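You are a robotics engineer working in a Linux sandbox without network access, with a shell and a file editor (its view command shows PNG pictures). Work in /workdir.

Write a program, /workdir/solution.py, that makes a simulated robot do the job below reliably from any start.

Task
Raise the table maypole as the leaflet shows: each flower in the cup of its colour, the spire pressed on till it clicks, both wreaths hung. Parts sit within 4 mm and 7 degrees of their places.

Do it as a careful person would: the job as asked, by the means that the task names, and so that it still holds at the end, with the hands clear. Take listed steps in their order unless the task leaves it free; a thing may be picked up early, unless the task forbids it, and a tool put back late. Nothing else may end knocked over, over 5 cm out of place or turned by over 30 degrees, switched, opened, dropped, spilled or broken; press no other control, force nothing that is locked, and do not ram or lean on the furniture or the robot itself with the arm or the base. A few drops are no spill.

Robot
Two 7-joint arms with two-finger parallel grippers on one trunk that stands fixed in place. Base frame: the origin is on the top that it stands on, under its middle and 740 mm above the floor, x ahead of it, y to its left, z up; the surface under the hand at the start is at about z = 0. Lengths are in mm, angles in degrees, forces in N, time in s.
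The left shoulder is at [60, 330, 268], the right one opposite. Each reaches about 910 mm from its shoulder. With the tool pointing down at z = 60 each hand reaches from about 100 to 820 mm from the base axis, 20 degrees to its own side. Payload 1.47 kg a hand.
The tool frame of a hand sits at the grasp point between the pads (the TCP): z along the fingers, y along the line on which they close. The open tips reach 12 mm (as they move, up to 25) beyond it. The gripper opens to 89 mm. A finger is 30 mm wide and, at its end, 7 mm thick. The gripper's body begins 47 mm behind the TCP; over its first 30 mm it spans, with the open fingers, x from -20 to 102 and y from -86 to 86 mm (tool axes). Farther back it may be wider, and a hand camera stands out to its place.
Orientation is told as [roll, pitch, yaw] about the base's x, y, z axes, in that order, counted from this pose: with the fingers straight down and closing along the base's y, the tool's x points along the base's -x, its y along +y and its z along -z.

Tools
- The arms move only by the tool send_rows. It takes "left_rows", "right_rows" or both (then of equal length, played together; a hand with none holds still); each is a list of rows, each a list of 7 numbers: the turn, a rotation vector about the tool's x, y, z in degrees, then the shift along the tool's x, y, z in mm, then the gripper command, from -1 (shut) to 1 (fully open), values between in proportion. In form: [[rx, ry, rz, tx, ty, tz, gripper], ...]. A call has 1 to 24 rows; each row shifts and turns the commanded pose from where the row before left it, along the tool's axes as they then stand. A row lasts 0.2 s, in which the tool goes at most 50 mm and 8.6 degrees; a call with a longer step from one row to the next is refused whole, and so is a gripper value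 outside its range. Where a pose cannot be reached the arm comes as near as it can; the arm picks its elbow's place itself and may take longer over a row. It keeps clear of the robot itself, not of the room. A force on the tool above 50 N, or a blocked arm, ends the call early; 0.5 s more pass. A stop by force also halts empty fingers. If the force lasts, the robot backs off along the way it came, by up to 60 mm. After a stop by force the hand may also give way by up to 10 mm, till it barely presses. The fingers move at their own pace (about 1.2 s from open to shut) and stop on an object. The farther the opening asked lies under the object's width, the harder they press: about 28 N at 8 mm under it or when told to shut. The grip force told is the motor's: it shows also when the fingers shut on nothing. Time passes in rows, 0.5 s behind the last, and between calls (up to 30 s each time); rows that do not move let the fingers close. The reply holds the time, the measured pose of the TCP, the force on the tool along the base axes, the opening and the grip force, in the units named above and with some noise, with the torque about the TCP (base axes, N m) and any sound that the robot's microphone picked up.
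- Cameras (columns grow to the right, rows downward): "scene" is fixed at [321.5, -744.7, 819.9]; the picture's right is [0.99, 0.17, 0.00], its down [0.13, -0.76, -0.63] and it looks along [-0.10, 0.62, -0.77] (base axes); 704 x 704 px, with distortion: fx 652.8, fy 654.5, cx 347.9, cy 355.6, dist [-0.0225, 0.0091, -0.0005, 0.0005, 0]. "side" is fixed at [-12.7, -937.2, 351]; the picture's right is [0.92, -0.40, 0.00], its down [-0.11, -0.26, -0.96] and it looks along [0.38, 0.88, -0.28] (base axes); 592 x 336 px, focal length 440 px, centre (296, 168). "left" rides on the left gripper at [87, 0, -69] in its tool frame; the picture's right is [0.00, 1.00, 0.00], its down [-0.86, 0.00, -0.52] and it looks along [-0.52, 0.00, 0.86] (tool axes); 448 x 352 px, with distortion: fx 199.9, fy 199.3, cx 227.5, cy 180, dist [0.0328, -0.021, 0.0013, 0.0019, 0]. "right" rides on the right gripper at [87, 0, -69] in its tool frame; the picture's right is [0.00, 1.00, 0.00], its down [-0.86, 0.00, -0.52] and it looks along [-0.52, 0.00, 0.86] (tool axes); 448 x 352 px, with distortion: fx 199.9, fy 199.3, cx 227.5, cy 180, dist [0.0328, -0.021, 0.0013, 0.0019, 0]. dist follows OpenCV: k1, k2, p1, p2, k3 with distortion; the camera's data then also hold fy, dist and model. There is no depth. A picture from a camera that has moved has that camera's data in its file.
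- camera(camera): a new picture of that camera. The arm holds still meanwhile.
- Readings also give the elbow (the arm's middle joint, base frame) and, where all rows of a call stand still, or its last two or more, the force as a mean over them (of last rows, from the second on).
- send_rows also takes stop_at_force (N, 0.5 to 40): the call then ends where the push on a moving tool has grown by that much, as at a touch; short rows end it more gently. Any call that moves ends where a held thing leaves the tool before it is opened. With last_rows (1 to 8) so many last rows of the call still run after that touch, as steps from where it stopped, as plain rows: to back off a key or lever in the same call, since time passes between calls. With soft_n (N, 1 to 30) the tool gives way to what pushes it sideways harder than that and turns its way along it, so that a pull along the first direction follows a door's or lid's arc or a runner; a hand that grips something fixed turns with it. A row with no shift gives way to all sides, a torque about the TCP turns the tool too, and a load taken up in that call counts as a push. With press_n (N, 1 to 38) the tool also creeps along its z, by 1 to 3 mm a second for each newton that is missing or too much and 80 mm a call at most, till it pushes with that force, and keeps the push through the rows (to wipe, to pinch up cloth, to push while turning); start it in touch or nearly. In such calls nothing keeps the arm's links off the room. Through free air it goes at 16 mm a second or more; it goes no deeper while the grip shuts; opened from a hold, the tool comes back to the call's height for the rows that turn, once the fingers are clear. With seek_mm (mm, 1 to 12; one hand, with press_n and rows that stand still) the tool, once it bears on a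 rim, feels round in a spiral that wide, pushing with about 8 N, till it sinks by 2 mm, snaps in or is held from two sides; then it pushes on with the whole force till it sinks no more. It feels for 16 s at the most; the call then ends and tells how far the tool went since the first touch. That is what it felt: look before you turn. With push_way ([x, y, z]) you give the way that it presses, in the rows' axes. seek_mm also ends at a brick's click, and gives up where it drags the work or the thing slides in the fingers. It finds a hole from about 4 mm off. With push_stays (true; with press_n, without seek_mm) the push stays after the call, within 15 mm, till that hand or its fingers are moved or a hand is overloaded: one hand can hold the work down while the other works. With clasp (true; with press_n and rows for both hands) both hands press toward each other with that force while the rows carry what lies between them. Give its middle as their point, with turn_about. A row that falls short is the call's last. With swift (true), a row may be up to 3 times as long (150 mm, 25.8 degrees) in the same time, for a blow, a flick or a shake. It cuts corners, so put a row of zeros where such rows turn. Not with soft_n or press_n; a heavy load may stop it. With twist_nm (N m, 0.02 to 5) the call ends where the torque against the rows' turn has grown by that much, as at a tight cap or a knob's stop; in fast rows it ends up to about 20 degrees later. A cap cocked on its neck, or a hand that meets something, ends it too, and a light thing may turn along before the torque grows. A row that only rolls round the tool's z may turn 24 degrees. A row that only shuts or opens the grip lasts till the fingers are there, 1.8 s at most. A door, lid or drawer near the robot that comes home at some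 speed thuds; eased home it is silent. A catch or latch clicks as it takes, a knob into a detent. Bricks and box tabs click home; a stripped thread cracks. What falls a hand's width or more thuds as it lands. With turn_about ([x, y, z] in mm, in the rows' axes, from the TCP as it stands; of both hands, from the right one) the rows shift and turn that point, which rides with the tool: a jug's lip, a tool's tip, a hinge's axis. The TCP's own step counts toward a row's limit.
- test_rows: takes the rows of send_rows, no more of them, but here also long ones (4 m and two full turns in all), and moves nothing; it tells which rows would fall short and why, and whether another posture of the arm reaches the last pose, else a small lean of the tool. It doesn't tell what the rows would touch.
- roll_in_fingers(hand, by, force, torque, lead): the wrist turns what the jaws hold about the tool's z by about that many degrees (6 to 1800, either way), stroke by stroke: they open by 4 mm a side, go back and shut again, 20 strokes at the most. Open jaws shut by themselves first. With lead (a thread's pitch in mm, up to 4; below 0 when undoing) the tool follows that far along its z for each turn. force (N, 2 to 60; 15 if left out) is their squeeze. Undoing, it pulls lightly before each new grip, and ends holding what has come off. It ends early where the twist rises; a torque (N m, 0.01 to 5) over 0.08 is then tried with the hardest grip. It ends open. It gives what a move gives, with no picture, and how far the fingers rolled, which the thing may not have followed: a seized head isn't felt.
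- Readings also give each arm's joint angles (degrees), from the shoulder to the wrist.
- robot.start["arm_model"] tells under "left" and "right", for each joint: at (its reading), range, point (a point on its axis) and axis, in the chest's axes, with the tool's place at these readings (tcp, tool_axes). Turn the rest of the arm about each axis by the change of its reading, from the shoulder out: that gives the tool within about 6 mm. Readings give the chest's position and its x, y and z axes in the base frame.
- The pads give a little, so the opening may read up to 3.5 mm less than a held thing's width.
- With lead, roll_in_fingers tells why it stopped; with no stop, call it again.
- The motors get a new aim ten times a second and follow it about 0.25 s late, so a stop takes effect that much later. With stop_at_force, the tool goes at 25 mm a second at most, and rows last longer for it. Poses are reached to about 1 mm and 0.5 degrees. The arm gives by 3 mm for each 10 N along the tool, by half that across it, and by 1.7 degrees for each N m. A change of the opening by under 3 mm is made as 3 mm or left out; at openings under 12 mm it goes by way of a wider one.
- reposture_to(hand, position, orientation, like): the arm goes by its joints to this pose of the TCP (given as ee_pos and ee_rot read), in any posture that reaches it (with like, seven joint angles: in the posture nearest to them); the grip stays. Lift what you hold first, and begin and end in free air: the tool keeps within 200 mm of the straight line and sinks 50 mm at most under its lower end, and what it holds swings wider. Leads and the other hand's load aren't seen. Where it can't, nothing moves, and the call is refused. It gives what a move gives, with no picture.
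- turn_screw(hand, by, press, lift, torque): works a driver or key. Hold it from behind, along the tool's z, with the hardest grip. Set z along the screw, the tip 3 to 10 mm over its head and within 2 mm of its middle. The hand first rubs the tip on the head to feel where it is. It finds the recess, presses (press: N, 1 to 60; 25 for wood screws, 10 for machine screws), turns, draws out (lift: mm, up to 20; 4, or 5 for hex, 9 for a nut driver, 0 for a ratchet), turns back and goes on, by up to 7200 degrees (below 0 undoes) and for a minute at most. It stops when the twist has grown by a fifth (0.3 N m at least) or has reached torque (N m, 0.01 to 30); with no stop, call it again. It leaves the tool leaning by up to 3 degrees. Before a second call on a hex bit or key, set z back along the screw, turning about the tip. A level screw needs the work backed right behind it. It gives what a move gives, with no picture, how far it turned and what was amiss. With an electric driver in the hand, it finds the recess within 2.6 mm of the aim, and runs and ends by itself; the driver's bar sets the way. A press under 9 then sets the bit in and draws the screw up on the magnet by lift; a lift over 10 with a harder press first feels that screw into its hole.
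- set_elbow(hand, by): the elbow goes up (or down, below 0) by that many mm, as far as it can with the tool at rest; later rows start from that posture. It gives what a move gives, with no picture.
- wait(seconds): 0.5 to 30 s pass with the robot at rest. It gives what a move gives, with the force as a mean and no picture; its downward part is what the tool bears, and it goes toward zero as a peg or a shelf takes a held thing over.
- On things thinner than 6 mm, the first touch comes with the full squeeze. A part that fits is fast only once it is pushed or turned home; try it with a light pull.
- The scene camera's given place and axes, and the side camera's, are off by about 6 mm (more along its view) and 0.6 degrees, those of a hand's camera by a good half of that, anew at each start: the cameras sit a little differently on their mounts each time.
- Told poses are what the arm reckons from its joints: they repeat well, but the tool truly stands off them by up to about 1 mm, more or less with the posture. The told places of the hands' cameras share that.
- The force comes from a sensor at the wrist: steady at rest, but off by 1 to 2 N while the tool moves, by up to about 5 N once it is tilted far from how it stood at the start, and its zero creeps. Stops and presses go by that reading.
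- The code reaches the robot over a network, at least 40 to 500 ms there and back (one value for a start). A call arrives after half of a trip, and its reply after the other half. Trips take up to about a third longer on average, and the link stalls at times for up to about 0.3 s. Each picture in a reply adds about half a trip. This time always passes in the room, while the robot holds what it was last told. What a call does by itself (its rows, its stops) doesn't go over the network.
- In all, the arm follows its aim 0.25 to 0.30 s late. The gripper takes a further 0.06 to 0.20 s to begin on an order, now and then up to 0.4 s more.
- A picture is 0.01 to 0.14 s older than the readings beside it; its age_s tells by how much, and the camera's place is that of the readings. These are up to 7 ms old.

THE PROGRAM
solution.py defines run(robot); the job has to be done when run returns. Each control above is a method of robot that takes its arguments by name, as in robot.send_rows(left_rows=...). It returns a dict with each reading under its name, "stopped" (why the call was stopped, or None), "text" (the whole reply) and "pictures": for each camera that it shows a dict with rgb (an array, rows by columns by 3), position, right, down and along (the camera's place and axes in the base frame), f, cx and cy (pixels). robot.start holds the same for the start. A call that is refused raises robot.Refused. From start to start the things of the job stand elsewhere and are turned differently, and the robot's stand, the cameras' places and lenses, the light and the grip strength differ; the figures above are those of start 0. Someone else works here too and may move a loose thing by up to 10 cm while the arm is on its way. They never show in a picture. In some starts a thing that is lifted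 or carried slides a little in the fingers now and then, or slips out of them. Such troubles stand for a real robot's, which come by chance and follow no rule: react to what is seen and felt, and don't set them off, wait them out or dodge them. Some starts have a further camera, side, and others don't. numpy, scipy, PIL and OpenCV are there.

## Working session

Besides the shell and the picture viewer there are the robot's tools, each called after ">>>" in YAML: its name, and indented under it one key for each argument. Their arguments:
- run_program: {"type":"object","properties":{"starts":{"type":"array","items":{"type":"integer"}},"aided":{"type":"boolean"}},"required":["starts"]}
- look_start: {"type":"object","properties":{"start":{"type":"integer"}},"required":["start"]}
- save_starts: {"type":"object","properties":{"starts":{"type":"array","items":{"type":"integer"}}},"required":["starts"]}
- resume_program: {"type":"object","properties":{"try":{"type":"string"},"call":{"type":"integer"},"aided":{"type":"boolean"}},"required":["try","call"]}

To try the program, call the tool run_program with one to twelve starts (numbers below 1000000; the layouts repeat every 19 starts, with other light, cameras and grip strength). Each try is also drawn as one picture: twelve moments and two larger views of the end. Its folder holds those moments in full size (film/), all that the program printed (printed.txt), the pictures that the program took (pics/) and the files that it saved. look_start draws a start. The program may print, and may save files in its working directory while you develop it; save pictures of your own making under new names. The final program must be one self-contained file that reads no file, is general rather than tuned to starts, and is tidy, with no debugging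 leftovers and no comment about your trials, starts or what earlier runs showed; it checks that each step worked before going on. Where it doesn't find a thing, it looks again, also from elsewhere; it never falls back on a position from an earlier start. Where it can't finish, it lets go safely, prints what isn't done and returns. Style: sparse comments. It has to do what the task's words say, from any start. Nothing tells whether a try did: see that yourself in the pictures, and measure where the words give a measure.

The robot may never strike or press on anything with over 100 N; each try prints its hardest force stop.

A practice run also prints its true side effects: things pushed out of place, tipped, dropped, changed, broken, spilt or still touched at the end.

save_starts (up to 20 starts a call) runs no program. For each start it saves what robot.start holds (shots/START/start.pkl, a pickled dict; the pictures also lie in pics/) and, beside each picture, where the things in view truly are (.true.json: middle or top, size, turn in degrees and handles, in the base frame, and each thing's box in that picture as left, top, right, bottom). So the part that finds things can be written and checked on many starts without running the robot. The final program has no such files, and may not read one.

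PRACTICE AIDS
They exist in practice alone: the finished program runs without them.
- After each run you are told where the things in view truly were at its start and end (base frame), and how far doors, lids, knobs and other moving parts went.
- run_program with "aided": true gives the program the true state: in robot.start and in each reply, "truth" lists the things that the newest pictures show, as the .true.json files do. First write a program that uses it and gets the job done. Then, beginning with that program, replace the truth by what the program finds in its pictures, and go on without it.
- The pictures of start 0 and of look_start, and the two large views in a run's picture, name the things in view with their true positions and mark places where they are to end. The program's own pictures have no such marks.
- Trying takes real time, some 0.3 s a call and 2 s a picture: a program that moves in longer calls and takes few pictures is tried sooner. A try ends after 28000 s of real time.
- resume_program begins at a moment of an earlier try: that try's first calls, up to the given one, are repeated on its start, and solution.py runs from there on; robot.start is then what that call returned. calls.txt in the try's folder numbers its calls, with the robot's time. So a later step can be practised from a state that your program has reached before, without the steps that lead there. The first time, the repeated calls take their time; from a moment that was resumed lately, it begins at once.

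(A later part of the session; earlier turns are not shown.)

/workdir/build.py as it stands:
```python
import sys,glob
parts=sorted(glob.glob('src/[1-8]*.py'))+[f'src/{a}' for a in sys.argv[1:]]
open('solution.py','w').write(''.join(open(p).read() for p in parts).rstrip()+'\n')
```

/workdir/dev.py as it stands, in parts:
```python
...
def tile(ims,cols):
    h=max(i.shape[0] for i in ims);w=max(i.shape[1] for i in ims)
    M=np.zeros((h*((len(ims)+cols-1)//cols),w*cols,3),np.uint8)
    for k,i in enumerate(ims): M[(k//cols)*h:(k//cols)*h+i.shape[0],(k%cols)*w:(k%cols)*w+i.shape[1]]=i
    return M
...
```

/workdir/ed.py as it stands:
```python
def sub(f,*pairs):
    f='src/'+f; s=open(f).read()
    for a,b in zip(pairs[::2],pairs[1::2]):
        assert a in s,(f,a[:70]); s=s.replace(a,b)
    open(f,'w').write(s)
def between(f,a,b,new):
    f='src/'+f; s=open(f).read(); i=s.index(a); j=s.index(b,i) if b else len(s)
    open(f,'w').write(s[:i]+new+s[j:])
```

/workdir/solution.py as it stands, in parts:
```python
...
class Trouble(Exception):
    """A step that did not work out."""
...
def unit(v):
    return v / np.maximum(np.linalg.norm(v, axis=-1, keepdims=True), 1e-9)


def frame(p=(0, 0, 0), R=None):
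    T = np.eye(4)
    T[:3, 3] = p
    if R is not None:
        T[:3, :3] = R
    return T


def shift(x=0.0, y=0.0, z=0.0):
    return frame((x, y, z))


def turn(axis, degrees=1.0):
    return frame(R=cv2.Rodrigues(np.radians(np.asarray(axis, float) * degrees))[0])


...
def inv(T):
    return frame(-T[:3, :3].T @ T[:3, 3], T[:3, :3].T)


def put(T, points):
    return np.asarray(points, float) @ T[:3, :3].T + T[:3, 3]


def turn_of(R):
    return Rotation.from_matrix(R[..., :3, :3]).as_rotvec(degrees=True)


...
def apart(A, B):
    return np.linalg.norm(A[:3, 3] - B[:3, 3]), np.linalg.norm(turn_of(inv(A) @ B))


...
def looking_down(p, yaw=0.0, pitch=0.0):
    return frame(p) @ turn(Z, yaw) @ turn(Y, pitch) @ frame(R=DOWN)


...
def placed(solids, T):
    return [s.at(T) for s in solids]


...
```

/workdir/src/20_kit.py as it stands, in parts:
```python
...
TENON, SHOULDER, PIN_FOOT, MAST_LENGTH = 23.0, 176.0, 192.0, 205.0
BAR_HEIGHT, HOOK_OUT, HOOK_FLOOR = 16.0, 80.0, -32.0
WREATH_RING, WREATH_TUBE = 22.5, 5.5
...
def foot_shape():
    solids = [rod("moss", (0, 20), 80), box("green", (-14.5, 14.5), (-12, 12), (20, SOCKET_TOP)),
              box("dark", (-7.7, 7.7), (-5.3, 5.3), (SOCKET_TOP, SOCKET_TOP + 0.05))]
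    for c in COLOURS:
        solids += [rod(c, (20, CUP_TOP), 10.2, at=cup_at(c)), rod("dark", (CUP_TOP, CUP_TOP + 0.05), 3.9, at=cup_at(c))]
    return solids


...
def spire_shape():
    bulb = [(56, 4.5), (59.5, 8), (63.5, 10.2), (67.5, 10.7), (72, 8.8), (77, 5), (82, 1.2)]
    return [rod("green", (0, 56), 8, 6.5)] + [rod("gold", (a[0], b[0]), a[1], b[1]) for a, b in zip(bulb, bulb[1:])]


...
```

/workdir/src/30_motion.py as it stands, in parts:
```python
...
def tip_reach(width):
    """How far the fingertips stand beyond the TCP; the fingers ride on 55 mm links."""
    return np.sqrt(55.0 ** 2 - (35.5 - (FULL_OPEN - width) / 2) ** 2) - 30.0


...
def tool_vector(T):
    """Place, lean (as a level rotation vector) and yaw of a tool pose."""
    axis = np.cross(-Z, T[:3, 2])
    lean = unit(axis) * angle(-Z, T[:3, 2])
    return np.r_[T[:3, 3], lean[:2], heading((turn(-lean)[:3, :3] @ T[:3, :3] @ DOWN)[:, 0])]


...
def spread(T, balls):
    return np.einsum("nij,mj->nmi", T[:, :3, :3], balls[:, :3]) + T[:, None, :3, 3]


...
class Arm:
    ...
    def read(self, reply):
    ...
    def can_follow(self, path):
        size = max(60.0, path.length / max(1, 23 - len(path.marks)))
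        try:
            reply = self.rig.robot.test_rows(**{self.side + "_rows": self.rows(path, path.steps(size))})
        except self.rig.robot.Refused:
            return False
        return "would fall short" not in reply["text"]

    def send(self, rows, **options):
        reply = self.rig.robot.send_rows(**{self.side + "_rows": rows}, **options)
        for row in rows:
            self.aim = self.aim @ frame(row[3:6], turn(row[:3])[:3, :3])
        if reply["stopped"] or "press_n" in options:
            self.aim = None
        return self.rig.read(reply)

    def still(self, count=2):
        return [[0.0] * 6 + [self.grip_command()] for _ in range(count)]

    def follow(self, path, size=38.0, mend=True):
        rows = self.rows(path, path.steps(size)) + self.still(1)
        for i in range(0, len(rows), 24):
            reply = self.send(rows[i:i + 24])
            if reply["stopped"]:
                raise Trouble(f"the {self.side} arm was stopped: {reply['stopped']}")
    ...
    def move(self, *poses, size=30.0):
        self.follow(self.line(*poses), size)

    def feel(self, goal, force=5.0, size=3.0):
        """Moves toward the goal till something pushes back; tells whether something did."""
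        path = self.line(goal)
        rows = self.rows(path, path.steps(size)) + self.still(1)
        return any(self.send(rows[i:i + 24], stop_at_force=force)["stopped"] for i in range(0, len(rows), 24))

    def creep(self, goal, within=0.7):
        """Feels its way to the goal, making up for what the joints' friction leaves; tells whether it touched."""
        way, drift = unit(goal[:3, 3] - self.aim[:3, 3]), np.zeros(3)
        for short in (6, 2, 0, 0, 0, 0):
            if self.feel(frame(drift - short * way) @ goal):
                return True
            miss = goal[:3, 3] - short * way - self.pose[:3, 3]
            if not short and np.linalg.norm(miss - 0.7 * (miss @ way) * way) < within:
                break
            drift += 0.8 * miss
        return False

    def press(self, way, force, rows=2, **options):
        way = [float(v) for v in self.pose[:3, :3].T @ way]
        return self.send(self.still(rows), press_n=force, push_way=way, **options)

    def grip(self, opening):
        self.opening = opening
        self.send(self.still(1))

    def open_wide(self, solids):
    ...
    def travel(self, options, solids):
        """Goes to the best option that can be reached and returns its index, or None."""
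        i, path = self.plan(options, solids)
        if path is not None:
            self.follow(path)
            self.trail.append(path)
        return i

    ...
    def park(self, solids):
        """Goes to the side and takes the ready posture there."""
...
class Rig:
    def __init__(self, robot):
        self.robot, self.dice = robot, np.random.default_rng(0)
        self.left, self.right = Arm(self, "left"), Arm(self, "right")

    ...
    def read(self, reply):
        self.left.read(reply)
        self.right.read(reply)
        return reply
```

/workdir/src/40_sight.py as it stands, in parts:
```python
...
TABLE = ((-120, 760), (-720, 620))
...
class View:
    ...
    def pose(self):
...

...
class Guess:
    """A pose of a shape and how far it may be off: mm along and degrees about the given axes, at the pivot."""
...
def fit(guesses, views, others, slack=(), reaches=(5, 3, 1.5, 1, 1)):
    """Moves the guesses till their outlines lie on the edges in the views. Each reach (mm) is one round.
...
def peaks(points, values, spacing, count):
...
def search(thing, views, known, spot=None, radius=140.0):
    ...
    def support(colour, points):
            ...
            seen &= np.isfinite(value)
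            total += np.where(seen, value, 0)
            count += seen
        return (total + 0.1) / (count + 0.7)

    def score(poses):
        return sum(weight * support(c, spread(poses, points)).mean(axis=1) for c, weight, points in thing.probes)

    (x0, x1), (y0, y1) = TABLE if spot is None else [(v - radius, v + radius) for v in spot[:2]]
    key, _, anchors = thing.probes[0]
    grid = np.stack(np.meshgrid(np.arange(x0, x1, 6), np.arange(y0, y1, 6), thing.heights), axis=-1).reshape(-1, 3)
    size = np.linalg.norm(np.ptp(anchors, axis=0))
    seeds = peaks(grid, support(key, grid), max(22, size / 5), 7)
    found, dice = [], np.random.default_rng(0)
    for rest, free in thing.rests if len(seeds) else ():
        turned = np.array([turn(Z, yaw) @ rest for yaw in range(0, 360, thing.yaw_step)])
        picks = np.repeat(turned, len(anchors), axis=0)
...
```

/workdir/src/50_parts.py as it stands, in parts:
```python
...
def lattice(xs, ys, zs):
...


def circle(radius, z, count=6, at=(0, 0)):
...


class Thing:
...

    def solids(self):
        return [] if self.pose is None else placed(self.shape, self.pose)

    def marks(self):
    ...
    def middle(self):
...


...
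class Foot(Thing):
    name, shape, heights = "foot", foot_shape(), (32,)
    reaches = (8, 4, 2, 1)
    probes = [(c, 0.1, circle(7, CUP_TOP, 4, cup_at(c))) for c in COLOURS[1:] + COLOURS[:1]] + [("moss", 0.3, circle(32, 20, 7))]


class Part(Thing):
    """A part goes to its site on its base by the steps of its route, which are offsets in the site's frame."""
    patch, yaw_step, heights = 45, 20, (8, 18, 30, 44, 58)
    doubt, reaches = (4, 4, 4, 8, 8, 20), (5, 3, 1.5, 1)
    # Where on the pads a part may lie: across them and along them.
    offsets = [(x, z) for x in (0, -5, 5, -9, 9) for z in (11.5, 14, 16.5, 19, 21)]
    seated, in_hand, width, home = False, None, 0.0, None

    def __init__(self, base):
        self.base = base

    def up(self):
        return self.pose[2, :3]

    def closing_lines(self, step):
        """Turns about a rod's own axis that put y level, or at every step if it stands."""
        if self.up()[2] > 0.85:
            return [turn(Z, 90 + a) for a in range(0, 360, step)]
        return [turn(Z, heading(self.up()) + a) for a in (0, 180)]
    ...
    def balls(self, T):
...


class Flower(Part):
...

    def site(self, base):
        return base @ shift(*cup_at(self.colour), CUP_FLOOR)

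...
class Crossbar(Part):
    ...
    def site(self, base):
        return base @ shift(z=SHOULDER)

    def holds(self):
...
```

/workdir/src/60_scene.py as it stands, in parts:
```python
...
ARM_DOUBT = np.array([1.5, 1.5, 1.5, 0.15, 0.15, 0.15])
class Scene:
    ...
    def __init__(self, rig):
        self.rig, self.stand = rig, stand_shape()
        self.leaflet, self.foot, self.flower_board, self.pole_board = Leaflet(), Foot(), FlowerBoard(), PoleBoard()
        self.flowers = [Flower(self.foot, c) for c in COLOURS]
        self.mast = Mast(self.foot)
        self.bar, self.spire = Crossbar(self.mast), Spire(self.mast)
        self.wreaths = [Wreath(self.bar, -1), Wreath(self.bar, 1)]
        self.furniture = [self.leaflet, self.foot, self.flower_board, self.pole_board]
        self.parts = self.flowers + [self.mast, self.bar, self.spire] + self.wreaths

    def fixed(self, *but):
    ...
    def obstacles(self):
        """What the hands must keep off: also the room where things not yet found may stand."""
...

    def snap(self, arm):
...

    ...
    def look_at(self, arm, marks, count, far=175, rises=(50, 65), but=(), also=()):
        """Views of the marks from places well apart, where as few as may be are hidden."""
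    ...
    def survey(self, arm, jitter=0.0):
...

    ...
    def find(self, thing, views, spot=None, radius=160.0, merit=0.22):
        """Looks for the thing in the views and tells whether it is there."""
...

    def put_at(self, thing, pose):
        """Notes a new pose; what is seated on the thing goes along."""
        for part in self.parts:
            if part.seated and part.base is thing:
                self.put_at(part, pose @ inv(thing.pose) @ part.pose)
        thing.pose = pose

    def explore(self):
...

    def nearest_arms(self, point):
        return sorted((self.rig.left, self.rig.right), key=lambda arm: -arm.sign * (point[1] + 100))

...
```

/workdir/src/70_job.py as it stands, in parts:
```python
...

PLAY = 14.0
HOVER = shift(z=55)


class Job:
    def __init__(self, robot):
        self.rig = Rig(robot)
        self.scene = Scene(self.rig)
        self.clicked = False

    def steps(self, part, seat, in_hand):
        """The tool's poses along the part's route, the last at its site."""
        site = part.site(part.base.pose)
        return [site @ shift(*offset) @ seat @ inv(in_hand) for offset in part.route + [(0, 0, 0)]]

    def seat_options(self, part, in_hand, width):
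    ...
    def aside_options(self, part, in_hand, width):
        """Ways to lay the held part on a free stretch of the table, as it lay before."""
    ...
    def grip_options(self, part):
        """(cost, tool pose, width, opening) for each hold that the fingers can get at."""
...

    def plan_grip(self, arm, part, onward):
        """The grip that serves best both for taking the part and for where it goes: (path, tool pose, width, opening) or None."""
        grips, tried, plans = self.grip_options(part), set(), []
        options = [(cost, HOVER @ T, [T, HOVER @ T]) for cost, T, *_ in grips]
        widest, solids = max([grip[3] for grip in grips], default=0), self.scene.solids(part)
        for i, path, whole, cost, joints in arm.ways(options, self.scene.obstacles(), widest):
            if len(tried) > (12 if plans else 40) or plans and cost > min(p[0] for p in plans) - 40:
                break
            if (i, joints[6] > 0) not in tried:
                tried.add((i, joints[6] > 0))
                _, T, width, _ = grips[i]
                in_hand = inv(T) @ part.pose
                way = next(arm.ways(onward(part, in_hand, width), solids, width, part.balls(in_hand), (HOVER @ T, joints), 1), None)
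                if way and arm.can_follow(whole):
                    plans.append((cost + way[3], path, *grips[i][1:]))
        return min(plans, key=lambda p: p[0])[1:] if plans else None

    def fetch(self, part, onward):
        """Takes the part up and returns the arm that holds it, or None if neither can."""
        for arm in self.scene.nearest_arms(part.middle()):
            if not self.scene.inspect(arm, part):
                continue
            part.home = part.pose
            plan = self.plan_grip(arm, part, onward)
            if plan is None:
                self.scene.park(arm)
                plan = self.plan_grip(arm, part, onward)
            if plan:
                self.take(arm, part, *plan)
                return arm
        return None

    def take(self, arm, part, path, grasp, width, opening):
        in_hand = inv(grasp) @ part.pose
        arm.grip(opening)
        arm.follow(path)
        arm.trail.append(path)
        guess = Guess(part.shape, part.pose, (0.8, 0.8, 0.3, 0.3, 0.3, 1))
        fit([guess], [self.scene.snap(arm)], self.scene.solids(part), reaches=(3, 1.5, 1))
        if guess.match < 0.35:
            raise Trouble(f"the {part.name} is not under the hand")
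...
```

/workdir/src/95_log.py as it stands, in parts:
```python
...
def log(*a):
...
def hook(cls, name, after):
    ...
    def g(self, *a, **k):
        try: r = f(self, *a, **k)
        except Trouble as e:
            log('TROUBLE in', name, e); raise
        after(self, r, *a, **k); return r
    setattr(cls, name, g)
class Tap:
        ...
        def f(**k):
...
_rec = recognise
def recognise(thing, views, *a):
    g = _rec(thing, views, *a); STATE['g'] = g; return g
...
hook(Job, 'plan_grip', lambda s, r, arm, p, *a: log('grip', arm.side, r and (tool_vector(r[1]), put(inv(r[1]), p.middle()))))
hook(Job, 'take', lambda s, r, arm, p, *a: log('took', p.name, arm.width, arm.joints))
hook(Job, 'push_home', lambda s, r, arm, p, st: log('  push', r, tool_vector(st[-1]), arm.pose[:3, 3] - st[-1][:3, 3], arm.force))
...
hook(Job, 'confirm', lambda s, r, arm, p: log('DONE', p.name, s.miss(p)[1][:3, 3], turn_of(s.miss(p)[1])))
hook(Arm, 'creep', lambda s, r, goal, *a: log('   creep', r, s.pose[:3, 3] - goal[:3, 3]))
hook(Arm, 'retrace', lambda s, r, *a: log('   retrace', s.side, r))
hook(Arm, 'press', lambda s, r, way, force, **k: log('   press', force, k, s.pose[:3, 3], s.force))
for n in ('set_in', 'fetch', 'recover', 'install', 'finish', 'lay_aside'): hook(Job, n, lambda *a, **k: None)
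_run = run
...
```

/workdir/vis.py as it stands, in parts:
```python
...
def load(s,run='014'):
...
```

```bash
cd /workdir && cat > e1.py <<'E'
from ed import *
sub('30_motion.py',
'''        if reply["stopped"] or "press_n" in options:
            self.aim = None
        return self.rig.read(reply)
''','''        if reply["stopped"] or "press_n" in options:
            self.aim = None
        self.rig.read(reply)
        if self.load and self.width < max(1.5, self.load.width - 5):
            raise Trouble(f"the {self.unload().name} slipped from the fingers")
        return reply

    def unload(self):
        part, self.load = self.load, None
        part.pose, part.in_hand = self.pose @ part.in_hand, None
        return part
''',
'''        way, drift = unit(goal[:3, 3] - self.aim[:3, 3]), np.zeros(3)
        for short in (6, 2, 0, 0, 0, 0):
            if self.feel(frame(drift - short * way) @ goal):
''','''        way, drift = unit(goal[:3, 3] - self.aim[:3, 3]), np.zeros(3)
        for short in [s for s in (6, 2) if s + 1 < apart(self.aim, goal)[0]] + [0] * 4:
            if self.feel(frame(drift - short * way) @ goal):
''',
'''    def grip(self, opening):
        self.opening = opening
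        self.send(self.still(1))
''','''    def grip(self, opening, rows=1):
        self.opening = opening
        self.send(self.still(rows))
''',
'''        self.robot, self.dice = robot, np.random.default_rng(0)
''','''        self.robot, self.dice, self.sounds = robot, np.random.default_rng(0), ""
''',
'''        self.right.read(reply)
        return reply
''','''        self.right.read(reply)
        self.sounds += str(reply.get("heard", ""))
''')
between('40_sight.py','''    (x0, x1), (y0, y1) = TABLE if spot''','def recognise','''    def climb(best, free):
        for stride in np.geomspace(max(5, size / 15), 1.5, 6):
            steps = np.vstack([np.zeros(6), dice.normal(0, 1, (100, 6)) * np.repeat([stride, min(12, 150 * stride / size)], 3) * free])
            centre = put(best, anchors.mean(axis=0))
            tries = np.tile(best, (len(steps), 1, 1))
            tries[:, :3, 3] -= centre
            tries[:, :3] = Rotation.from_rotvec(steps[:, 3:], degrees=True).as_matrix() @ tries[:, :3]
            tries[:, :3, 3] += centre + steps[:, :3]
            values = score(tries)
            best = tries[values.argmax()]
        return values.max(), best, np.array(free)

    (x0, x1), (y0, y1) = TABLE if spot is None else [(v - radius, v + radius) for v in spot[:2]]
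    key, _, anchors = thing.probes[0]
    grid = np.stack(np.meshgrid(np.arange(x0, x1, 6), np.arange(y0, y1, 6), thing.heights), axis=-1).reshape(-1, 3)
    size, dice = np.linalg.norm(np.ptp(anchors, axis=0)), np.random.default_rng(0)
    seeds = peaks(grid, support(key, grid), max(22, size / 5), 7)
    found = [climb(pose, np.full(6, 0.35)) for pose in thing.hints()]
    for rest, free in thing.rests if len(seeds) else ():
        turned = np.array([turn(Z, yaw) @ rest for yaw in range(0, 360, thing.yaw_step)])
        picks = np.repeat(turned, len(anchors), axis=0)
        picks[:, :3, 3] -= spread(turned, anchors).reshape(-1, 3)
        poses = np.concatenate([frame(seed) @ picks for seed in seeds])
        if not free[2]:
            poses[:, 2, 3] = rest[2, 3]
        scores, refined = score(poses), []
        for _ in range(4):
            best = poses[scores.argmax()]
            scores[np.abs(spread(poses, anchors) - put(best, anchors)).mean(axis=(1, 2)) < max(8, size / 15)] = 0
            refined.append(climb(best, free))
        found += sorted(refined, key=lambda f: -f[0])[:2]
    return sorted(found, key=lambda f: -f[0])


''')
sub('50_parts.py',
'''    def solids(self):
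        return [] if self.pose is None else placed(self.shape, self.pose)
''','''    def hints(self):
        """Poses to try besides those of its rests."""
        return []

    def solids(self):
        return [] if self.pose is None else placed(self.shape, self.pose)
''',
'''    name, shape, heights = "foot", foot_shape(), (32,)
    reaches = (8, 4, 2, 1)
''','''    name, shape, heights = "foot", foot_shape(), (32,)
    reaches, seated = (8, 4, 2, 1), True
''',
'''    patch, yaw_step, heights = 45, 20, (8, 18, 30, 44, 58)
''','''    patch, yaw_step, heights = 45, 20, (8, 18, 30, 44, 58, 72)
''',
'''    seated, in_hand, width, home = False, None, 0.0, None

    def __init__(self, base):
        self.base = base
''','''    seated, in_hand, width, home, tries = False, None, 0.0, None, 0

    def __init__(self, base):
        self.base = base

    def site(self, base=None):
        """Its place on its base, as that stands or in the given pose."""
        return self.site_on(self.base.pose if base is None else base)

    def true_site(self):
        """Its place when the pole stands true to the foot."""
        return self.site(self.base.true_site() if isinstance(self.base, Part) else None)

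    def seat(self, site):
        return min(self.seats, key=lambda seat: apart(site @ seat, self.pose)[1])

    def miss(self, site):
        """How far its middle lies from where it would be at the site, and by how much it is turned."""
        goal = site @ self.seat(site)
        twist = turn_of(inv(goal) @ self.pose) * (1, 1, len(self.seats) < 12)
        return np.linalg.norm(put(goal @ inv(self.pose), self.middle()) - self.middle()), np.linalg.norm(twist)

    def is_near(self, site, distance, degrees):
        return self.pose is not None and np.all(np.array(self.miss(site)) < (distance, degrees))

    def hints(self):
        poses = [self.pose] + ([self.site() @ self.seats[0]] if self.base.seated and self.tries else [])
        return [pose for pose in poses if pose is not None]
''',
'def site(self, base):','def site_on(self, base):',
'''        return base @ shift(z=SHOULDER)
''','''        facing = base[:3, 0] @ self.base.base.pose[:3, 0]
        return base @ turn(Z, 0 if facing > 0 else 180) @ shift(z=SHOULDER)
''')
sub('50_parts.py','''    def site_on(self, base=None)''','''    def site(self, base=None)''') if 'def site_on(self, base=None)' in open('src/50_parts.py').read() else None
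sub('60_scene.py',
'''        self.parts = self.flowers + [self.mast, self.bar, self.spire] + self.wreaths
''','''        self.stages = [self.flowers, [self.mast], [self.bar], [self.spire], self.wreaths]
        self.parts = sum(self.stages, [])
''')
between('60_scene.py','''    def nearest_arms''',None,'''    def free_arms(self, point):
        """The hands that hold nothing, the better placed first."""
        arms = [arm for arm in (self.rig.left, self.rig.right) if arm.load is None]
        return sorted(arms, key=lambda arm: -arm.sign * (point[1] + 100))

    def hunt(self, thing, spot=None):
        """Looks for a thing that is not where it was: round the spot, then all over the table."""
        arms, views = self.free_arms(Y * 300 if spot is None else spot), []
        if thing is not self.foot:
            thing.pose = None
        if spot is not None:
            self.park(self.rig.other(arms[0]))
            views = self.look_at(arms[0], circle(90, 20, 8, spot[:2]), 3, 340, (60, 75))
            if self.find(thing, views, spot, 220, 0.3):
                return
        for jitter, arm in itertools.product((20, 70), arms):
            views += self.survey(arm, jitter)
            if self.find(thing, views):
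                return
        raise Trouble(f"the {thing.name} was not found")

    def inspect(self, arm, part):
        """Measures a loose part from near by, and sees whether the others are still where they were."""
        for _ in range(3):
            self.park(self.rig.other(arm))
            spot, marks = part.middle(), part.marks()
            views = self.look_at(arm, marks, 3, 160 + 0.25 * np.ptp(marks, axis=0).max(), but=[part])
            if len(views) < 2:
                return False
            if not self.find(part, views, spot, 40, 0.3):
                self.hunt(part, spot)
            elif np.linalg.norm(part.middle() - spot) < 40:
                break
        else:
            return False
        for other in self.parts:
            if other is not part and not other.seated and other.pose is not None:
                guess = Guess(other.shape, other.pose, (2, 2, 1, 2, 2, 5))
                fit([guess], views, self.solids(other), reaches=(4, 2))
                if guess.total > 60 and guess.match < 0.25:
                    self.find(other, views, other.middle(), 130, 0.3)
        return True

    def regain(self, arm, views, part):
        """Finds a held part that may have slid in the fingers."""
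        pads, others, guesses = arm.pose @ shift(z=15), self.solids(part), []
        slack, pivot = [([v], ARM_DOUBT) for v in views if v.arm is not arm], put(inv(part.in_hand), (0, 0, 15))
        for x, z, swing in [(0, 0, 0)] + [(*p[:2], swing) for p in circle(7, 0, 4) for swing in (-16, -6, 6, 16)]:
            guesses.append(Guess(part.shape, pads @ shift(x, 0, z) @ turn(Y, swing) @ inv(pads) @ part.pose, (4, 1, 4, 2, 8, 2), pivot, arm.pose))
            fit(guesses[-1:], views, others, slack, (6, 4, 2, 1))
        best = max(guesses, key=lambda guess: guess.match)
        if best.match > max(0.35, guesses[0].match + 0.04):
            part.pose = best.pose
        elif guesses[0].match > 0.35:
            part.pose = guesses[0].pose

    def refit(self, arm, views, *parts):
        """Measures the foot, the pole as far as it stands and the parts, as this arm reckons; returns their guesses."""
        slack = [([v], ARM_DOUBT) for v in views if v.arm is not arm]
        pole = [p for p in (self.mast, self.bar, self.spire) if p.seated]
        things = list(dict.fromkeys([self.foot, *pole, *parts]))
        others = self.solids(*things)
        if pole:
            shape = [s for p in pole for s in placed(p.shape, inv(self.mast.pose) @ p.pose)]
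            whole = Guess(shape, self.mast.pose, (0.5, 0.5, 0.5, 3, 3, 3), pivot=(0, 0, 10))
            foot = Guess(self.foot.shape, self.foot.pose, (2, 2, 0.5, 0.01, 0.01, 1.5))
            fit([whole, foot], views, others + [s for p in parts if p not in pole for s in p.solids()], slack, (14, 9, 5, 3))
            if whole.match > 0.3:
                self.put_at(self.mast, whole.pose)
        guesses = {}
        for thing in things:
            if thing is self.foot:
                guesses[thing] = Guess(thing.shape, thing.pose, (2, 2, 0.2, 0.03, 0.03, 1.5))
            elif thing.in_hand is None:
                guesses[thing] = Guess(thing.shape, thing.pose, (2, 2, 2, 3, 3, 3))
            else:
                doubt = (2, 1, 3, 2, 4, 2) if slack else (1.5, 1, 0.1, 0.2, 0.2, 1)
                guesses[thing] = Guess(thing.shape, thing.pose, doubt, put(inv(thing.in_hand), (0, 0, 15)), arm.pose)
        fit(list(guesses.values()), views, others, slack, (6, 4, 2.5, 1.5, 1, 1))
        for thing, guess in guesses.items():
            if guess.match > 0.35:
                self.put_at(thing, guess.pose)
        return guesses

    def review(self):
        """Measures the maypole as far as it is built; what is not at its site no longer counts as seated."""
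        seated = [p for p in self.parts if p.seated]
        arm = self.free_arms(self.foot.middle())[0]
        for _ in range(3):
            self.park(self.rig.other(arm))
            marks = np.vstack([t.marks() for t in [self.foot] + seated])
            views = self.look_at(arm, marks, 4, 190 + 0.4 * np.ptp(marks[:, 2]), (30, 42, 55), [self.foot] + seated)
            guesses = self.refit(arm, views, *seated)
            if guesses[self.foot].match > 0.4:
                break
            self.hunt(self.foot, self.foot.middle())
        else:
            raise Trouble("the foot could not be measured")
        for part in seated:
            gone = guesses[part].total > 40 and guesses[part].match < 0.25
            part.seated = part.base.seated and not gone and part.is_near(part.site(), 6, 12)
''')
sub('60_scene.py','''        for part in self.parts:
            if part.pose is None:
                self.hunt(part)
''','''        for part in self.parts:
            if part.pose is None:
                with contextlib.suppress(Trouble):
                    self.hunt(part)
''')
sub('70_job.py','''HOVER = shift(z=55)
''','''HOVER = shift(z=55)
# Where a peg feels for its hole, round the place that was measured.
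TRIALS = np.vstack([(0, 0, 0), circle(0.9, 0, 5)[[0, 2, 4, 1, 3]]])
''','''        self.clicked = False

    def steps(self, part, seat, in_hand):
        """The tool's poses along the part's route, the last at its site."""
        site = part.site(part.base.pose)
        return [site @ shift''','''        self.explored = self.clicked = False

    def steps(self, part, seat, in_hand):
        """The tool's poses along the part's route, the last at its site."""
        return [part.site() @ shift''')
between('70_job.py','    def plan_grip',None,'''    def plan_grip(self, arm, part, onward):
        """The grip that serves best both for taking the part and for where it goes: (path, tool pose, width, opening) or None."""
        grips, tried, plans = self.grip_options(part), set(), []
        options = [(cost, HOVER @ T, [T, HOVER @ T]) for cost, T, *_ in grips]
        widest, solids = max([grip[3] for grip in grips], default=0), self.scene.solids(part)
        for i, path, whole, cost, joints in arm.ways(options, self.scene.obstacles(), widest):
            if len(tried) > (12 if plans else 40) or plans and cost > min(p[0] for p in plans) - 40:
                break
            if (i, joints[6] > 0) not in tried:
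                tried.add((i, joints[6] > 0))
                _, T, width, _ = grips[i]
                if onward:
                    in_hand = inv(T) @ part.pose
                    ways = arm.ways(onward(part, in_hand, width), solids, width, part.balls(in_hand), (HOVER @ T, joints), 1)
                    cost += next((way[3] for way in ways), np.inf)
                if np.isfinite(cost) and arm.can_follow(whole):
                    plans.append((cost, path, *grips[i][1:]))
        return min(plans, key=lambda p: p[0])[1:] if plans else None

    def grasp(self, arm, part, onward=None):
        """Shuts the fingers on the part; tells whether the arm has a way to do so."""
        plan = self.plan_grip(arm, part, onward)
        if plan is None:
            self.scene.park(arm)
            plan = self.plan_grip(arm, part, onward)
        if plan is None:
            return False
        path, goal, width, opening = plan
        in_hand = inv(goal) @ part.pose
        arm.grip(opening)
        arm.follow(path)
        arm.trail.append(path)
        guess = Guess(part.shape, part.pose, (0.8, 0.8, 0.3, 0.3, 0.3, 1))
        fit([guess], [self.scene.snap(arm)], self.scene.solids(part), reaches=(3, 1.5, 1))
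        if guess.match < 0.35:
            raise Trouble(f"the {part.name} is not under the hand")
        part.pose, goal = guess.pose, guess.pose @ inv(in_hand)
        if arm.creep(goal) and apart(arm.pose, goal)[0] > 3:
            arm.move(HOVER @ goal)
            raise Trouble(f"the fingers met something on the way to the {part.name}")
        arm.grip(0)
        if not -4 < arm.width - width < 3:
            arm.grip(opening)
            arm.move(HOVER @ goal)
            raise Trouble(f"the fingers missed the {part.name}")
        in_hand[[0, 2], 3] = (inv(arm.pose) @ part.pose)[[0, 2], 3]
        arm.load, part.in_hand, part.width, part.home = part, in_hand, width, part.pose
        return True

    def let_go(self, arm):
        part = arm.unload()
        arm.grip(part.width + 3, rows=4)
        arm.grip(part.width + PLAY)
        arm.move(arm.aim @ shift(z=-48), size=12.0)

    def lay_aside(self, arm):
        part = arm.load
        self.scene.park(self.rig.other(arm))
        options = self.aside_options(part, part.in_hand, part.width)
        options.append((200, HOVER @ part.home @ inv(part.in_hand), [part.home @ inv(part.in_hand)]))
        i = arm.travel(options, self.scene.obstacles())
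        if i is None:
            raise Trouble(f"no place to lay the {part.name} down")
        arm.feel(shift(z=-10) @ options[i][2][0], 4)
        self.let_go(arm)

    def measure(self, arm, views, thorough=False):
        """Measures the held part and its site, with the hand's own camera and the other views given."""
        part, scene = arm.load, self.scene
        part.pose, views = arm.pose @ part.in_hand, [scene.snap(arm)] + views
        if thorough:
            scene.regain(arm, views, part)
        guesses = scene.refit(arm, views, part)
        part.in_hand = inv(arm.pose) @ part.pose
        if guesses[scene.foot].total > 150 and guesses[scene.foot].match < 0.3:
            arm.feel(HOVER @ arm.aim, size=5.0)
            scene.review()
            if not part.base.seated:
                raise Trouble(f"the {part.base.name} is no longer in place")
            return False
        return min(guesses[part].match, guesses[part.base].match) > 0.35

    def watch(self, arm):
        """The other hand's views of the held part and its site."""
        part, other, site = arm.load, self.rig.other(arm), arm.load.site()
        part.pose = arm.pose @ part.in_hand
        marks = part.marks()
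        marks = marks[np.argsort(np.linalg.norm(marks - site[:3, 3], axis=1))[:6]]
        sink = put(site, (0, 0, 0)) - put(site, part.route[0])
        room = part.solids() + [s for way in (sink, sink - 45 * arm.pose[:3, 2]) for s in placed(arm.solids(), frame(way))]
        return self.scene.look_at(other, np.vstack([marks, put(site, lattice([0], [0], (14, 18, 22, 26)))]), 2, 190,
                                  (10, 25, 40), [part.base], room)

    def set_in(self, arm):
        """Brings the held part to its site."""
        part, other = arm.load, self.rig.other(arm)
        watched = not isinstance(part, Flower) or part.home[2, 2] < 0.9
        for _ in range(6):
            options = self.seat_options(part, part.in_hand, part.width)
            if arm.travel(options, self.scene.obstacles()) is None:
                self.scene.park(other)
                if arm.travel(options, self.scene.obstacles()) is None:
                    break
            seen = self.measure(arm, self.watch(arm) if watched else [], watched)
            steps = self.steps(part, part.seat(part.site()), part.in_hand)
            if seen and np.all(np.array(apart(arm.pose, steps[0])) < ((12, 8) if watched else (4, 4))):
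                if self.push_home(arm, steps):
                    self.measure(arm, [self.scene.snap(other)] if watched else [])
                    if part.is_near(part.site(), 6, 12):
                        return
                arm.move(*steps[-2::-1], size=10.0)
            watched = True
        raise Trouble(f"the {part.name} would not go in")

    def push_home(self, arm, steps):
        """Follows the route and tells whether the part got to its end."""
        hover, entry, goal = steps
        up = unit(entry[:3, 3] - goal[:3, 3])
        arm.move(hover, size=10.0)
        if isinstance(arm.load, Wreath):
            return not arm.creep(entry) and not (arm.feel(goal, 4, 1.5) and apart(arm.pose, goal)[0] > 6)
        for trial in TRIALS:
            arm.creep(frame(trial) @ entry, 0.35)
            arm.feel(frame(((goal[:3, 3] - arm.pose[:3, 3]) @ up - 3) * up) @ arm.aim, 4, 1.5)
            if (arm.pose[:3, 3] - goal[:3, 3]) @ up < 6:
                return True
            arm.move(frame(8 * up) @ entry)
        return False

    def press_spire(self, arm, forces):
        """Presses along the mast, each time harder, till the spire clicks."""
        down = -self.scene.mast.pose[:3, 2]
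        for force in forces:
            if "snap" not in self.rig.sounds:
                arm.press(down, force, rows=5)
        self.clicked = "snap" in self.rig.sounds
        arm.press(down, 1.5)

    def press_from_above(self):
        """Presses the spire home with the tips of the shut fingers."""
        scene, spire = self.scene, self.scene.spire
        for arm in scene.free_arms(spire.middle()):
            scene.park(self.rig.other(arm))
            scene.refit(arm, scene.look_at(arm, spire.marks(), 3, 200, (25, 40), [spire]))
            tips = [looking_down(put(spire.pose, (0, 0, SPIRE_LENGTH + tip_reach(0))), yaw) for yaw in range(0, 360, 30)]
            arm.grip(0)
            i = arm.travel([(0, shift(z=25) @ T, [T]) for T in tips], scene.obstacles())
            if i is not None:
                arm.creep(shift(z=4) @ tips[i])
                if arm.feel(shift(z=-12) @ arm.aim, 3, 1.5):
                    self.press_spire(arm, (15, 25, 32, 38))
                arm.move(shift(z=40) @ tips[i], size=12.0)
                break
        if not self.clicked:
            raise Trouble("the spire has not clicked")

    def straighten(self, arm):
        """Eases the held part to where it belongs when the pole stands true."""
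        part = arm.load
        site = part.true_site()
        if part.is_near(site, 20, 32):
            arm.creep(site @ part.seat(site) @ inv(part.in_hand), 0.5)

    def true_up(self, part):
        for arm in self.scene.free_arms(part.middle()):
            self.scene.park(self.rig.other(arm))
            self.scene.refit(arm, self.scene.look_at(arm, part.marks(), 3, 230, (30, 45, 60), [part]), part)
            if self.grasp(arm, part):
                self.measure(arm, [])
                self.straighten(arm)
                return self.let_go(arm)

    def confirm(self, arm, part):
        """Checks that the part has stayed at its site."""
        scene = self.scene
        part.seated = True
        views = [scene.snap(arm)] + ([] if isinstance(part, Flower) else [scene.snap(self.rig.other(arm))])
        if scene.refit(arm, views, part)[part].match < 0.35 or not part.is_near(part.site(), 4, 10):
            scene.review()
        if not part.seated:
            raise Trouble(f"the {part.name} did not stay")

    def fetch(self, part, onward):
        """Takes the part up, unless it turns out to be at its site; returns the arm that holds it, or None."""
        for arm in self.scene.free_arms(part.middle()):
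            if self.scene.inspect(arm, part):
                part.seated = part.is_near(part.site(), 6, 32)
                if part.seated:
                    break
                if self.grasp(arm, part, onward):
                    arm.move(HOVER @ arm.aim, size=12.0)
                    return arm
        return None

    def install(self, part):
        scene = self.scene
        part.tries += 1
        if part.pose is None:
            scene.hunt(part)
        arm = self.fetch(part, self.seat_options)
        if not arm and not part.seated and (helper := self.fetch(part, self.aside_options)):
            self.lay_aside(helper)
            arm = self.fetch(part, self.seat_options)
        if part.seated:
            return
        if not arm:
            raise Trouble(f"no way to take the {part.name}")
        self.rig.sounds = ""
        self.set_in(arm)
        if part is scene.bar:
            self.straighten(arm)
        if part is scene.spire:
            self.press_spire(arm, (9, 14))
        self.let_go(arm)
        self.confirm(arm, part)

    def finish(self):
        """Looks the maypole over and sets right what stands askew."""
        scene = self.scene
        for last in (False, False, False, True):
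            scene.review()
            if not all(part.seated for part in scene.parts):
                raise Trouble("a part has come off")
            askew = [p for p in scene.flowers + scene.wreaths if not p.is_near(p.site(), 3.5, 5.5)]
            if not all(p.is_near(p.true_site(), 3, 3) for p in (scene.mast, scene.bar, scene.spire)):
                askew.append(scene.bar)
            if last or not askew:
                return
            for part in askew:
                self.true_up(part)

    def recover(self):
        """Empties the hands and sees how things stand."""
        for arm in (self.rig.left, self.rig.right):
            if arm.load:
                self.lay_aside(arm)
        self.scene.review()

    def work(self):
        if self.explored:
            self.recover()
        else:
            self.scene.explore()
            self.explored = True
        for stage in self.scene.stages:
            for part in sorted(stage, key=lambda p: p.tries):
                if not part.seated:
                    self.install(part)
            if self.scene.spire in stage and not self.clicked:
                self.press_from_above()
        self.finish()

    def wind_up(self):
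        for arm in (self.rig.left, self.rig.right):
            with contextlib.suppress(Trouble):
                if arm.load:
                    self.lay_aside(arm)
                self.scene.park(arm)
        undone = [p.name for p in self.scene.parts if not (p.seated and p.is_near(p.site(), 4, 7))]
        if not self.clicked:
            undone.append("the spire's click")
        print("Not done: " + ", ".join(undone) if undone else "The maypole stands.")


def run(robot):
    job = Job(robot)
    for _ in range(ATTEMPTS):
        try:
            job.work()
            break
        except Trouble as trouble:
            print(trouble)
    job.wind_up()
''')
sub('70_job.py','PLAY = 14.0\n','ATTEMPTS = 16\nPLAY = 14.0\n')
sub('20_kit.py','''BAR_HEIGHT, HOOK_OUT''','''SPIRE_LENGTH = 82.0
BAR_HEIGHT, HOOK_OUT''','(82, 1.2)]','(SPIRE_LENGTH, 1.2)]')
s=open('src/95_log.py').read()
a=s.index("hook(Job, 'take'"); b=s.index("hook(Arm, 'creep'")
s=s[:a]+'''hook(Job, 'grasp', lambda s, r, arm, p, *a: log('took', r, p.name, arm.width, arm.joints))
hook(Job, 'push_home', lambda s, r, arm, st: log('  push', r, tool_vector(st[-1]), arm.pose[:3, 3] - st[-1][:3, 3], arm.force))
def off(p, site=None):
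    site = p.site() if site is None else site
    M = inv(site) @ p.pose @ inv(p.seat(site)); return M[:3, 3], turn_of(M)
hook(Job, 'measure', lambda s, r, arm, *a: log('  miss', r, *off(arm.load)))
hook(Scene, 'regain', lambda s, r, arm, vs, p: log('  regain', (inv(arm.pose) @ p.pose - p.in_hand)[:3, 3], apart(arm.pose @ p.in_hand, p.pose)[1]))
hook(Scene, 'review', lambda s, r: log('REVIEW', [(p.name[:3], *np.round(p.miss(p.true_site()), 1).tolist()) for p in s.parts if p.seated]))
hook(Job, 'confirm', lambda s, r, arm, p: log('DONE', p.name, *off(p)))
hook(Job, 'straighten', lambda s, r, arm: log('  straighten', arm.force))
hook(Job, 'true_up', lambda s, r, p: log('TRUED', p.name))
'''+s[b:]
s=s.replace("('set_in', 'fetch', 'recover', 'install', 'finish', 'lay_aside')","('work',)")
s=s.replace("log('TROUBLE in', name, e); raise","\n            if not hasattr(e, 'told'): log('TROUBLE in', name, e); e.told = 1\n            raise").replace("except Trouble as e:\n            \n","except Trouble as e:\n")
s=s.replace("hook(Arm, 'retrace'","hook(Job, 'lay_aside', lambda s, r, arm: log('LAID ASIDE', arm.pose[:3, 3]))\nhook(Arm, 'retrace'")
open('src/95_log.py','w').write(s)
E
python e1.py && python build.py 95_log.py && python -c "import solution" && rm -f log.txt && grep -n "def site" src/50_parts.py && python -m pyflakes solution.py 2>/dev/null | head
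```

```text
74:    def site(self, base=None):
130:    def site_on(self, base):
148:    def site_on(self, base):
164:    def site_on(self, base):
183:    def site_on(self, base):
202:    def site_on(self, base):
```

```bash
cd /workdir && python - <<'E'
from ed import *
sub('70_job.py','''        if part.is_near(site, 20, 32):
            arm.creep(site @ part.seat(site) @ inv(part.in_hand), 0.5)
''','''        goal = site @ part.seat(site)
        goal[2, 3] = part.pose[2, 3] + 0.3
        if part.is_near(site, 20, 32):
            arm.creep(goal @ inv(part.in_hand), 0.5)
''')
E
python build.py 95_log.py; cat > lg.sh <<'E'
#!/bin/bash
# usage: lg.sh RUN [pattern]
for d in runs/$1*; do echo "== $d $(tail -1 $d/log.txt | cut -c1-18)"; grep -E "${2:-TROUBLE|REVIEW|TRUED|LAID|heard|stopped|Error|False \[[0-9]+,|no look|retrace}" $d/log.txt | cut -c1-${3:-260}; done
E
chmod +x lg.sh
```

```text
(no output)
```

>>> run_program:
  starts: [7,4]
  aided: true

```text
start 7: the program ran to its end; ended at 939 s after 781 calls; force stops 0; side effects: none; picture: runs/018_start7/film.png
truly, at the start (base frame, mm): maypole foot middle [365.0, -73.0, 22.0], turned 57.0 degrees; white wooden flower middle [479.0, 168.0, 32.0], turned -128.0 degrees; blue wooden flower middle [322.0, 187.0, 32.0], turned 116.0 degrees; yellow wooden flower middle [382.0, 201.0, 32.0], turned -133.0 degrees; red wooden flower middle [216.0, 228.0, 23.0], turned -143.0 degrees; purple wooden flower middle [406.0, 140.0, 32.0], turned 165.0 degrees; orange wooden flower middle [440.0, 275.0, 32.0], turned 95.0 degrees; pink wooden flower middle [203.0, 317.0, 23.0], turned -98.0 degrees; maypole mast middle [277.0, -385.0, 25.0], turned 180.0 degrees; crossbar middle [346.0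, -382.0, 45.0], turned -90.0 degrees; wooden wreath middle [436.0, -327.0, 37.0], turned -90.0 degrees; wooden wreath middle [436.0, -437.0, 37.0], turned -90.0 degrees; maypole spire middle [488.0, 233.0, 19.0], turned 74.0 degrees; flower board middle [391.0, 218.0, 12.0], turned -90.0 degrees; maypole leaflet middle [648.0, -82.0, 133.0], turned -90.0 degrees; pole board middle [391.0, -382.0, 27.0], turned -90.0 degrees
truly, at the end (base frame, mm): maypole foot middle [365.0, -73.0, 22.0], turned 57.0 degrees; white wooden flower middle [413.0, -105.0, 44.0], turned 177.0 degrees; blue wooden flower middle [419.0, -56.0, 44.0], turned 117.0 degrees; yellow wooden flower middle [385.0, -20.0, 44.0], turned -64.0 degrees; red wooden flower middle [335.0, -24.0, 44.0], turned 117.0 degrees; purple wooden flower middle [307.0, -66.0, 44.0], turned 177.0 degrees; orange wooden flower middle [323.0, -113.0, 44.0], turned 116.0 degrees; pink wooden flower middle [370.0, -131.0, 44.0], turned -124.0 degrees; maypole mast middle [364.0, -73.0, 124.0], turned -123.0 degrees; crossbar middle [365.0, -73.0, 187.0], turned 57.0 degrees; wooden wreath middle [321.0, -139.0, 147.0], turned -125.0 degrees; wooden wreath middle [408.0, -6.0, 147.0], turned -123.0 degrees; maypole spire middle [364.0, -73.0, 253.0], turned 34.0 degrees; pole board middle [391.0, -382.0, 27.0], turned -90.0 degrees; flower board middle [391.0, 218.0, 12.0], turned -90.0 degrees
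truly, parts that move: right fifth garden window turns from 0 (shut) to 70 (open) degrees: 0 at the start, 0 to 0 on the way, 0 at the end; left sixth garden window turns from 0 (shut) to 70 (open) degrees: 0 at the start, 0 to 0 on the way, 0 at the end
The maypole stands.

start 4: the program crashed; ended at 1115 s after 773 calls; force stops 0; side effects: none; picture: runs/018_start4/film.png
truly, at the start (base frame, mm): maypole foot middle [278.0, -9.0, 22.0], turned -119.0 degrees; white wooden flower middle [407.0, 376.0, 32.0], turned 146.0 degrees; blue wooden flower middle [237.0, 241.0, 32.0], turned -90.0 degrees; yellow wooden flower middle [350.0, 221.0, 32.0], turned 83.0 degrees; red wooden flower middle [148.0, 231.0, 23.0], turned -175.0 degrees; purple wooden flower middle [325.0, 161.0, 32.0], turned -95.0 degrees; orange wooden flower middle [496.0, 227.0, 32.0], turned -82.0 degrees; pink wooden flower middle [166.0, 382.0, 23.0], turned 124.0 degrees; maypole mast middle [238.0, -332.0, 25.0], turned -180.0 degrees; crossbar middle [307.0, -329.0, 45.0], turned -90.0 degrees; wooden wreath middle [396.0, -273.0, 37.0], turned -90.0 degrees; wooden wreath middle [397.0, -383.0, 37.0], turned -90.0 degrees; maypole spire middle [473.0, 289.0, 19.0], turned 5.0 degrees; flower board middle [347.0, 271.0, 12.0], turned -90.0 degrees; maypole leaflet middle [606.0, -26.0, 133.0], turned -90.0 degrees; pole board middle [352.0, -329.0, 27.0], turned -89.0 degrees
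truly, at the end (base frame, mm): maypole foot middle [278.0, -9.0, 22.0], turned -119.0 degrees; white wooden flower middle [227.0, 20.0, 44.0], turned -179.0 degrees; blue wooden flower middle [224.0, -31.0, 44.0], turned -119.0 degrees; yellow wooden flower middle [262.0, -65.0, 44.0], turned 0.0 degrees; red wooden flower middle [311.0, -56.0, 44.0], turned -118.0 degrees; purple wooden flower middle [336.0, -12.0, 44.0], turned -120.0 degrees; orange wooden flower middle [317.0, 34.0, 44.0], turned -119.0 degrees; pink wooden flower middle [268.0, 48.0, 44.0], turned 61.0 degrees; maypole mast middle [278.0, -9.0, 124.0], turned -120.0 degrees; crossbar middle [278.0, -9.0, 187.0], turned -119.0 degrees; wooden wreath middle [397.0, -273.0, 37.0], turned -90.0 degrees; wooden wreath middle [398.0, -383.0, 37.0], turned -90.0 degrees; maypole spire middle [278.0, -9.0, 253.0], turned 5.0 degrees; pole board middle [352.0, -329.0, 27.0], turned -89.0 degrees; flower board middle [347.0, 271.0, 12.0], turned -90.0 degrees
truly, parts that move: left sixth garden window turns from 0 (shut) to 70 (open) degrees: 0 at the start, 0 to 0 on the way, 0 at the end; right fifth garden window turns from 0 (shut) to 70 (open) degrees: 0 at the start, 0 to 0 on the way, 0 at the end; cake box left front ear turns from 90 (shut) to 0 (open) degrees: -0 at the start, -0 to -0 on the way, -0 at the end; cake box left side turns from 90 (shut) to 0 (open) degrees: 0 at the start, 0 to 0 on the way, 0 at the end
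the fingers missed the white flower
the left arm fell short
Traceback (most recent call last):
  File "solution.py", line 1827, in run
    try: _run(Tap(robot))
         ~~~~^^^^^^^^^^^^
  File "solution.py", line 1752, in run
    job.work()
    ~~~~~~~~^^
  File "solution.py", line 1775, in g
    try: r = f(self, *a, **k)
             ~^^^^^^^^^^^^^^^
  File "solution.py", line 1731, in work
    self.install(part)
    ~~~~~~~~~~~~^^^^^^
  File "solution.py", line 1684, in install
    if not arm and not part.seated and (helper := self.fetch(part, self.aside_options)):
                                                  ~~~~~~~~~~^^^^^^^^^^^^^^^^^^^^^^^^^^
  File "solution.py", line 1673, in fetch
    if self.grasp(arm, part, onward):
       ~~~~~~~~~~^^^^^^^^^^^^^^^^^^^
  File "solution.py", line 1775, in g
    try: r = f(self, *a, **k)
             ~^^^^^^^^^^^^^^^
  File "solution.py", line 1503, in grasp
    plan = self.plan_grip(arm, part, onward)
  File "solution.py", line 1775, in g
    try: r = f(self, *a, **k)
             ~^^^^^^^^^^^^^^^
  File "solution.py", line 1495, in plan_grip
    ways = arm.ways(onward(part, in_hand, width), solids, width, part.balls(in_hand), (HOVER @ T, joints), 1)
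                    ~~~~~~^^^^^^^^^^^^^^^^^^^^^^
  File "solution.py", line 1457, in aside_options
    lie = frame(R=part.home[:3, :3])
                  ~~~~~~~~~^^^^^^^^
TypeError: 'NoneType' object is not subscriptable
```

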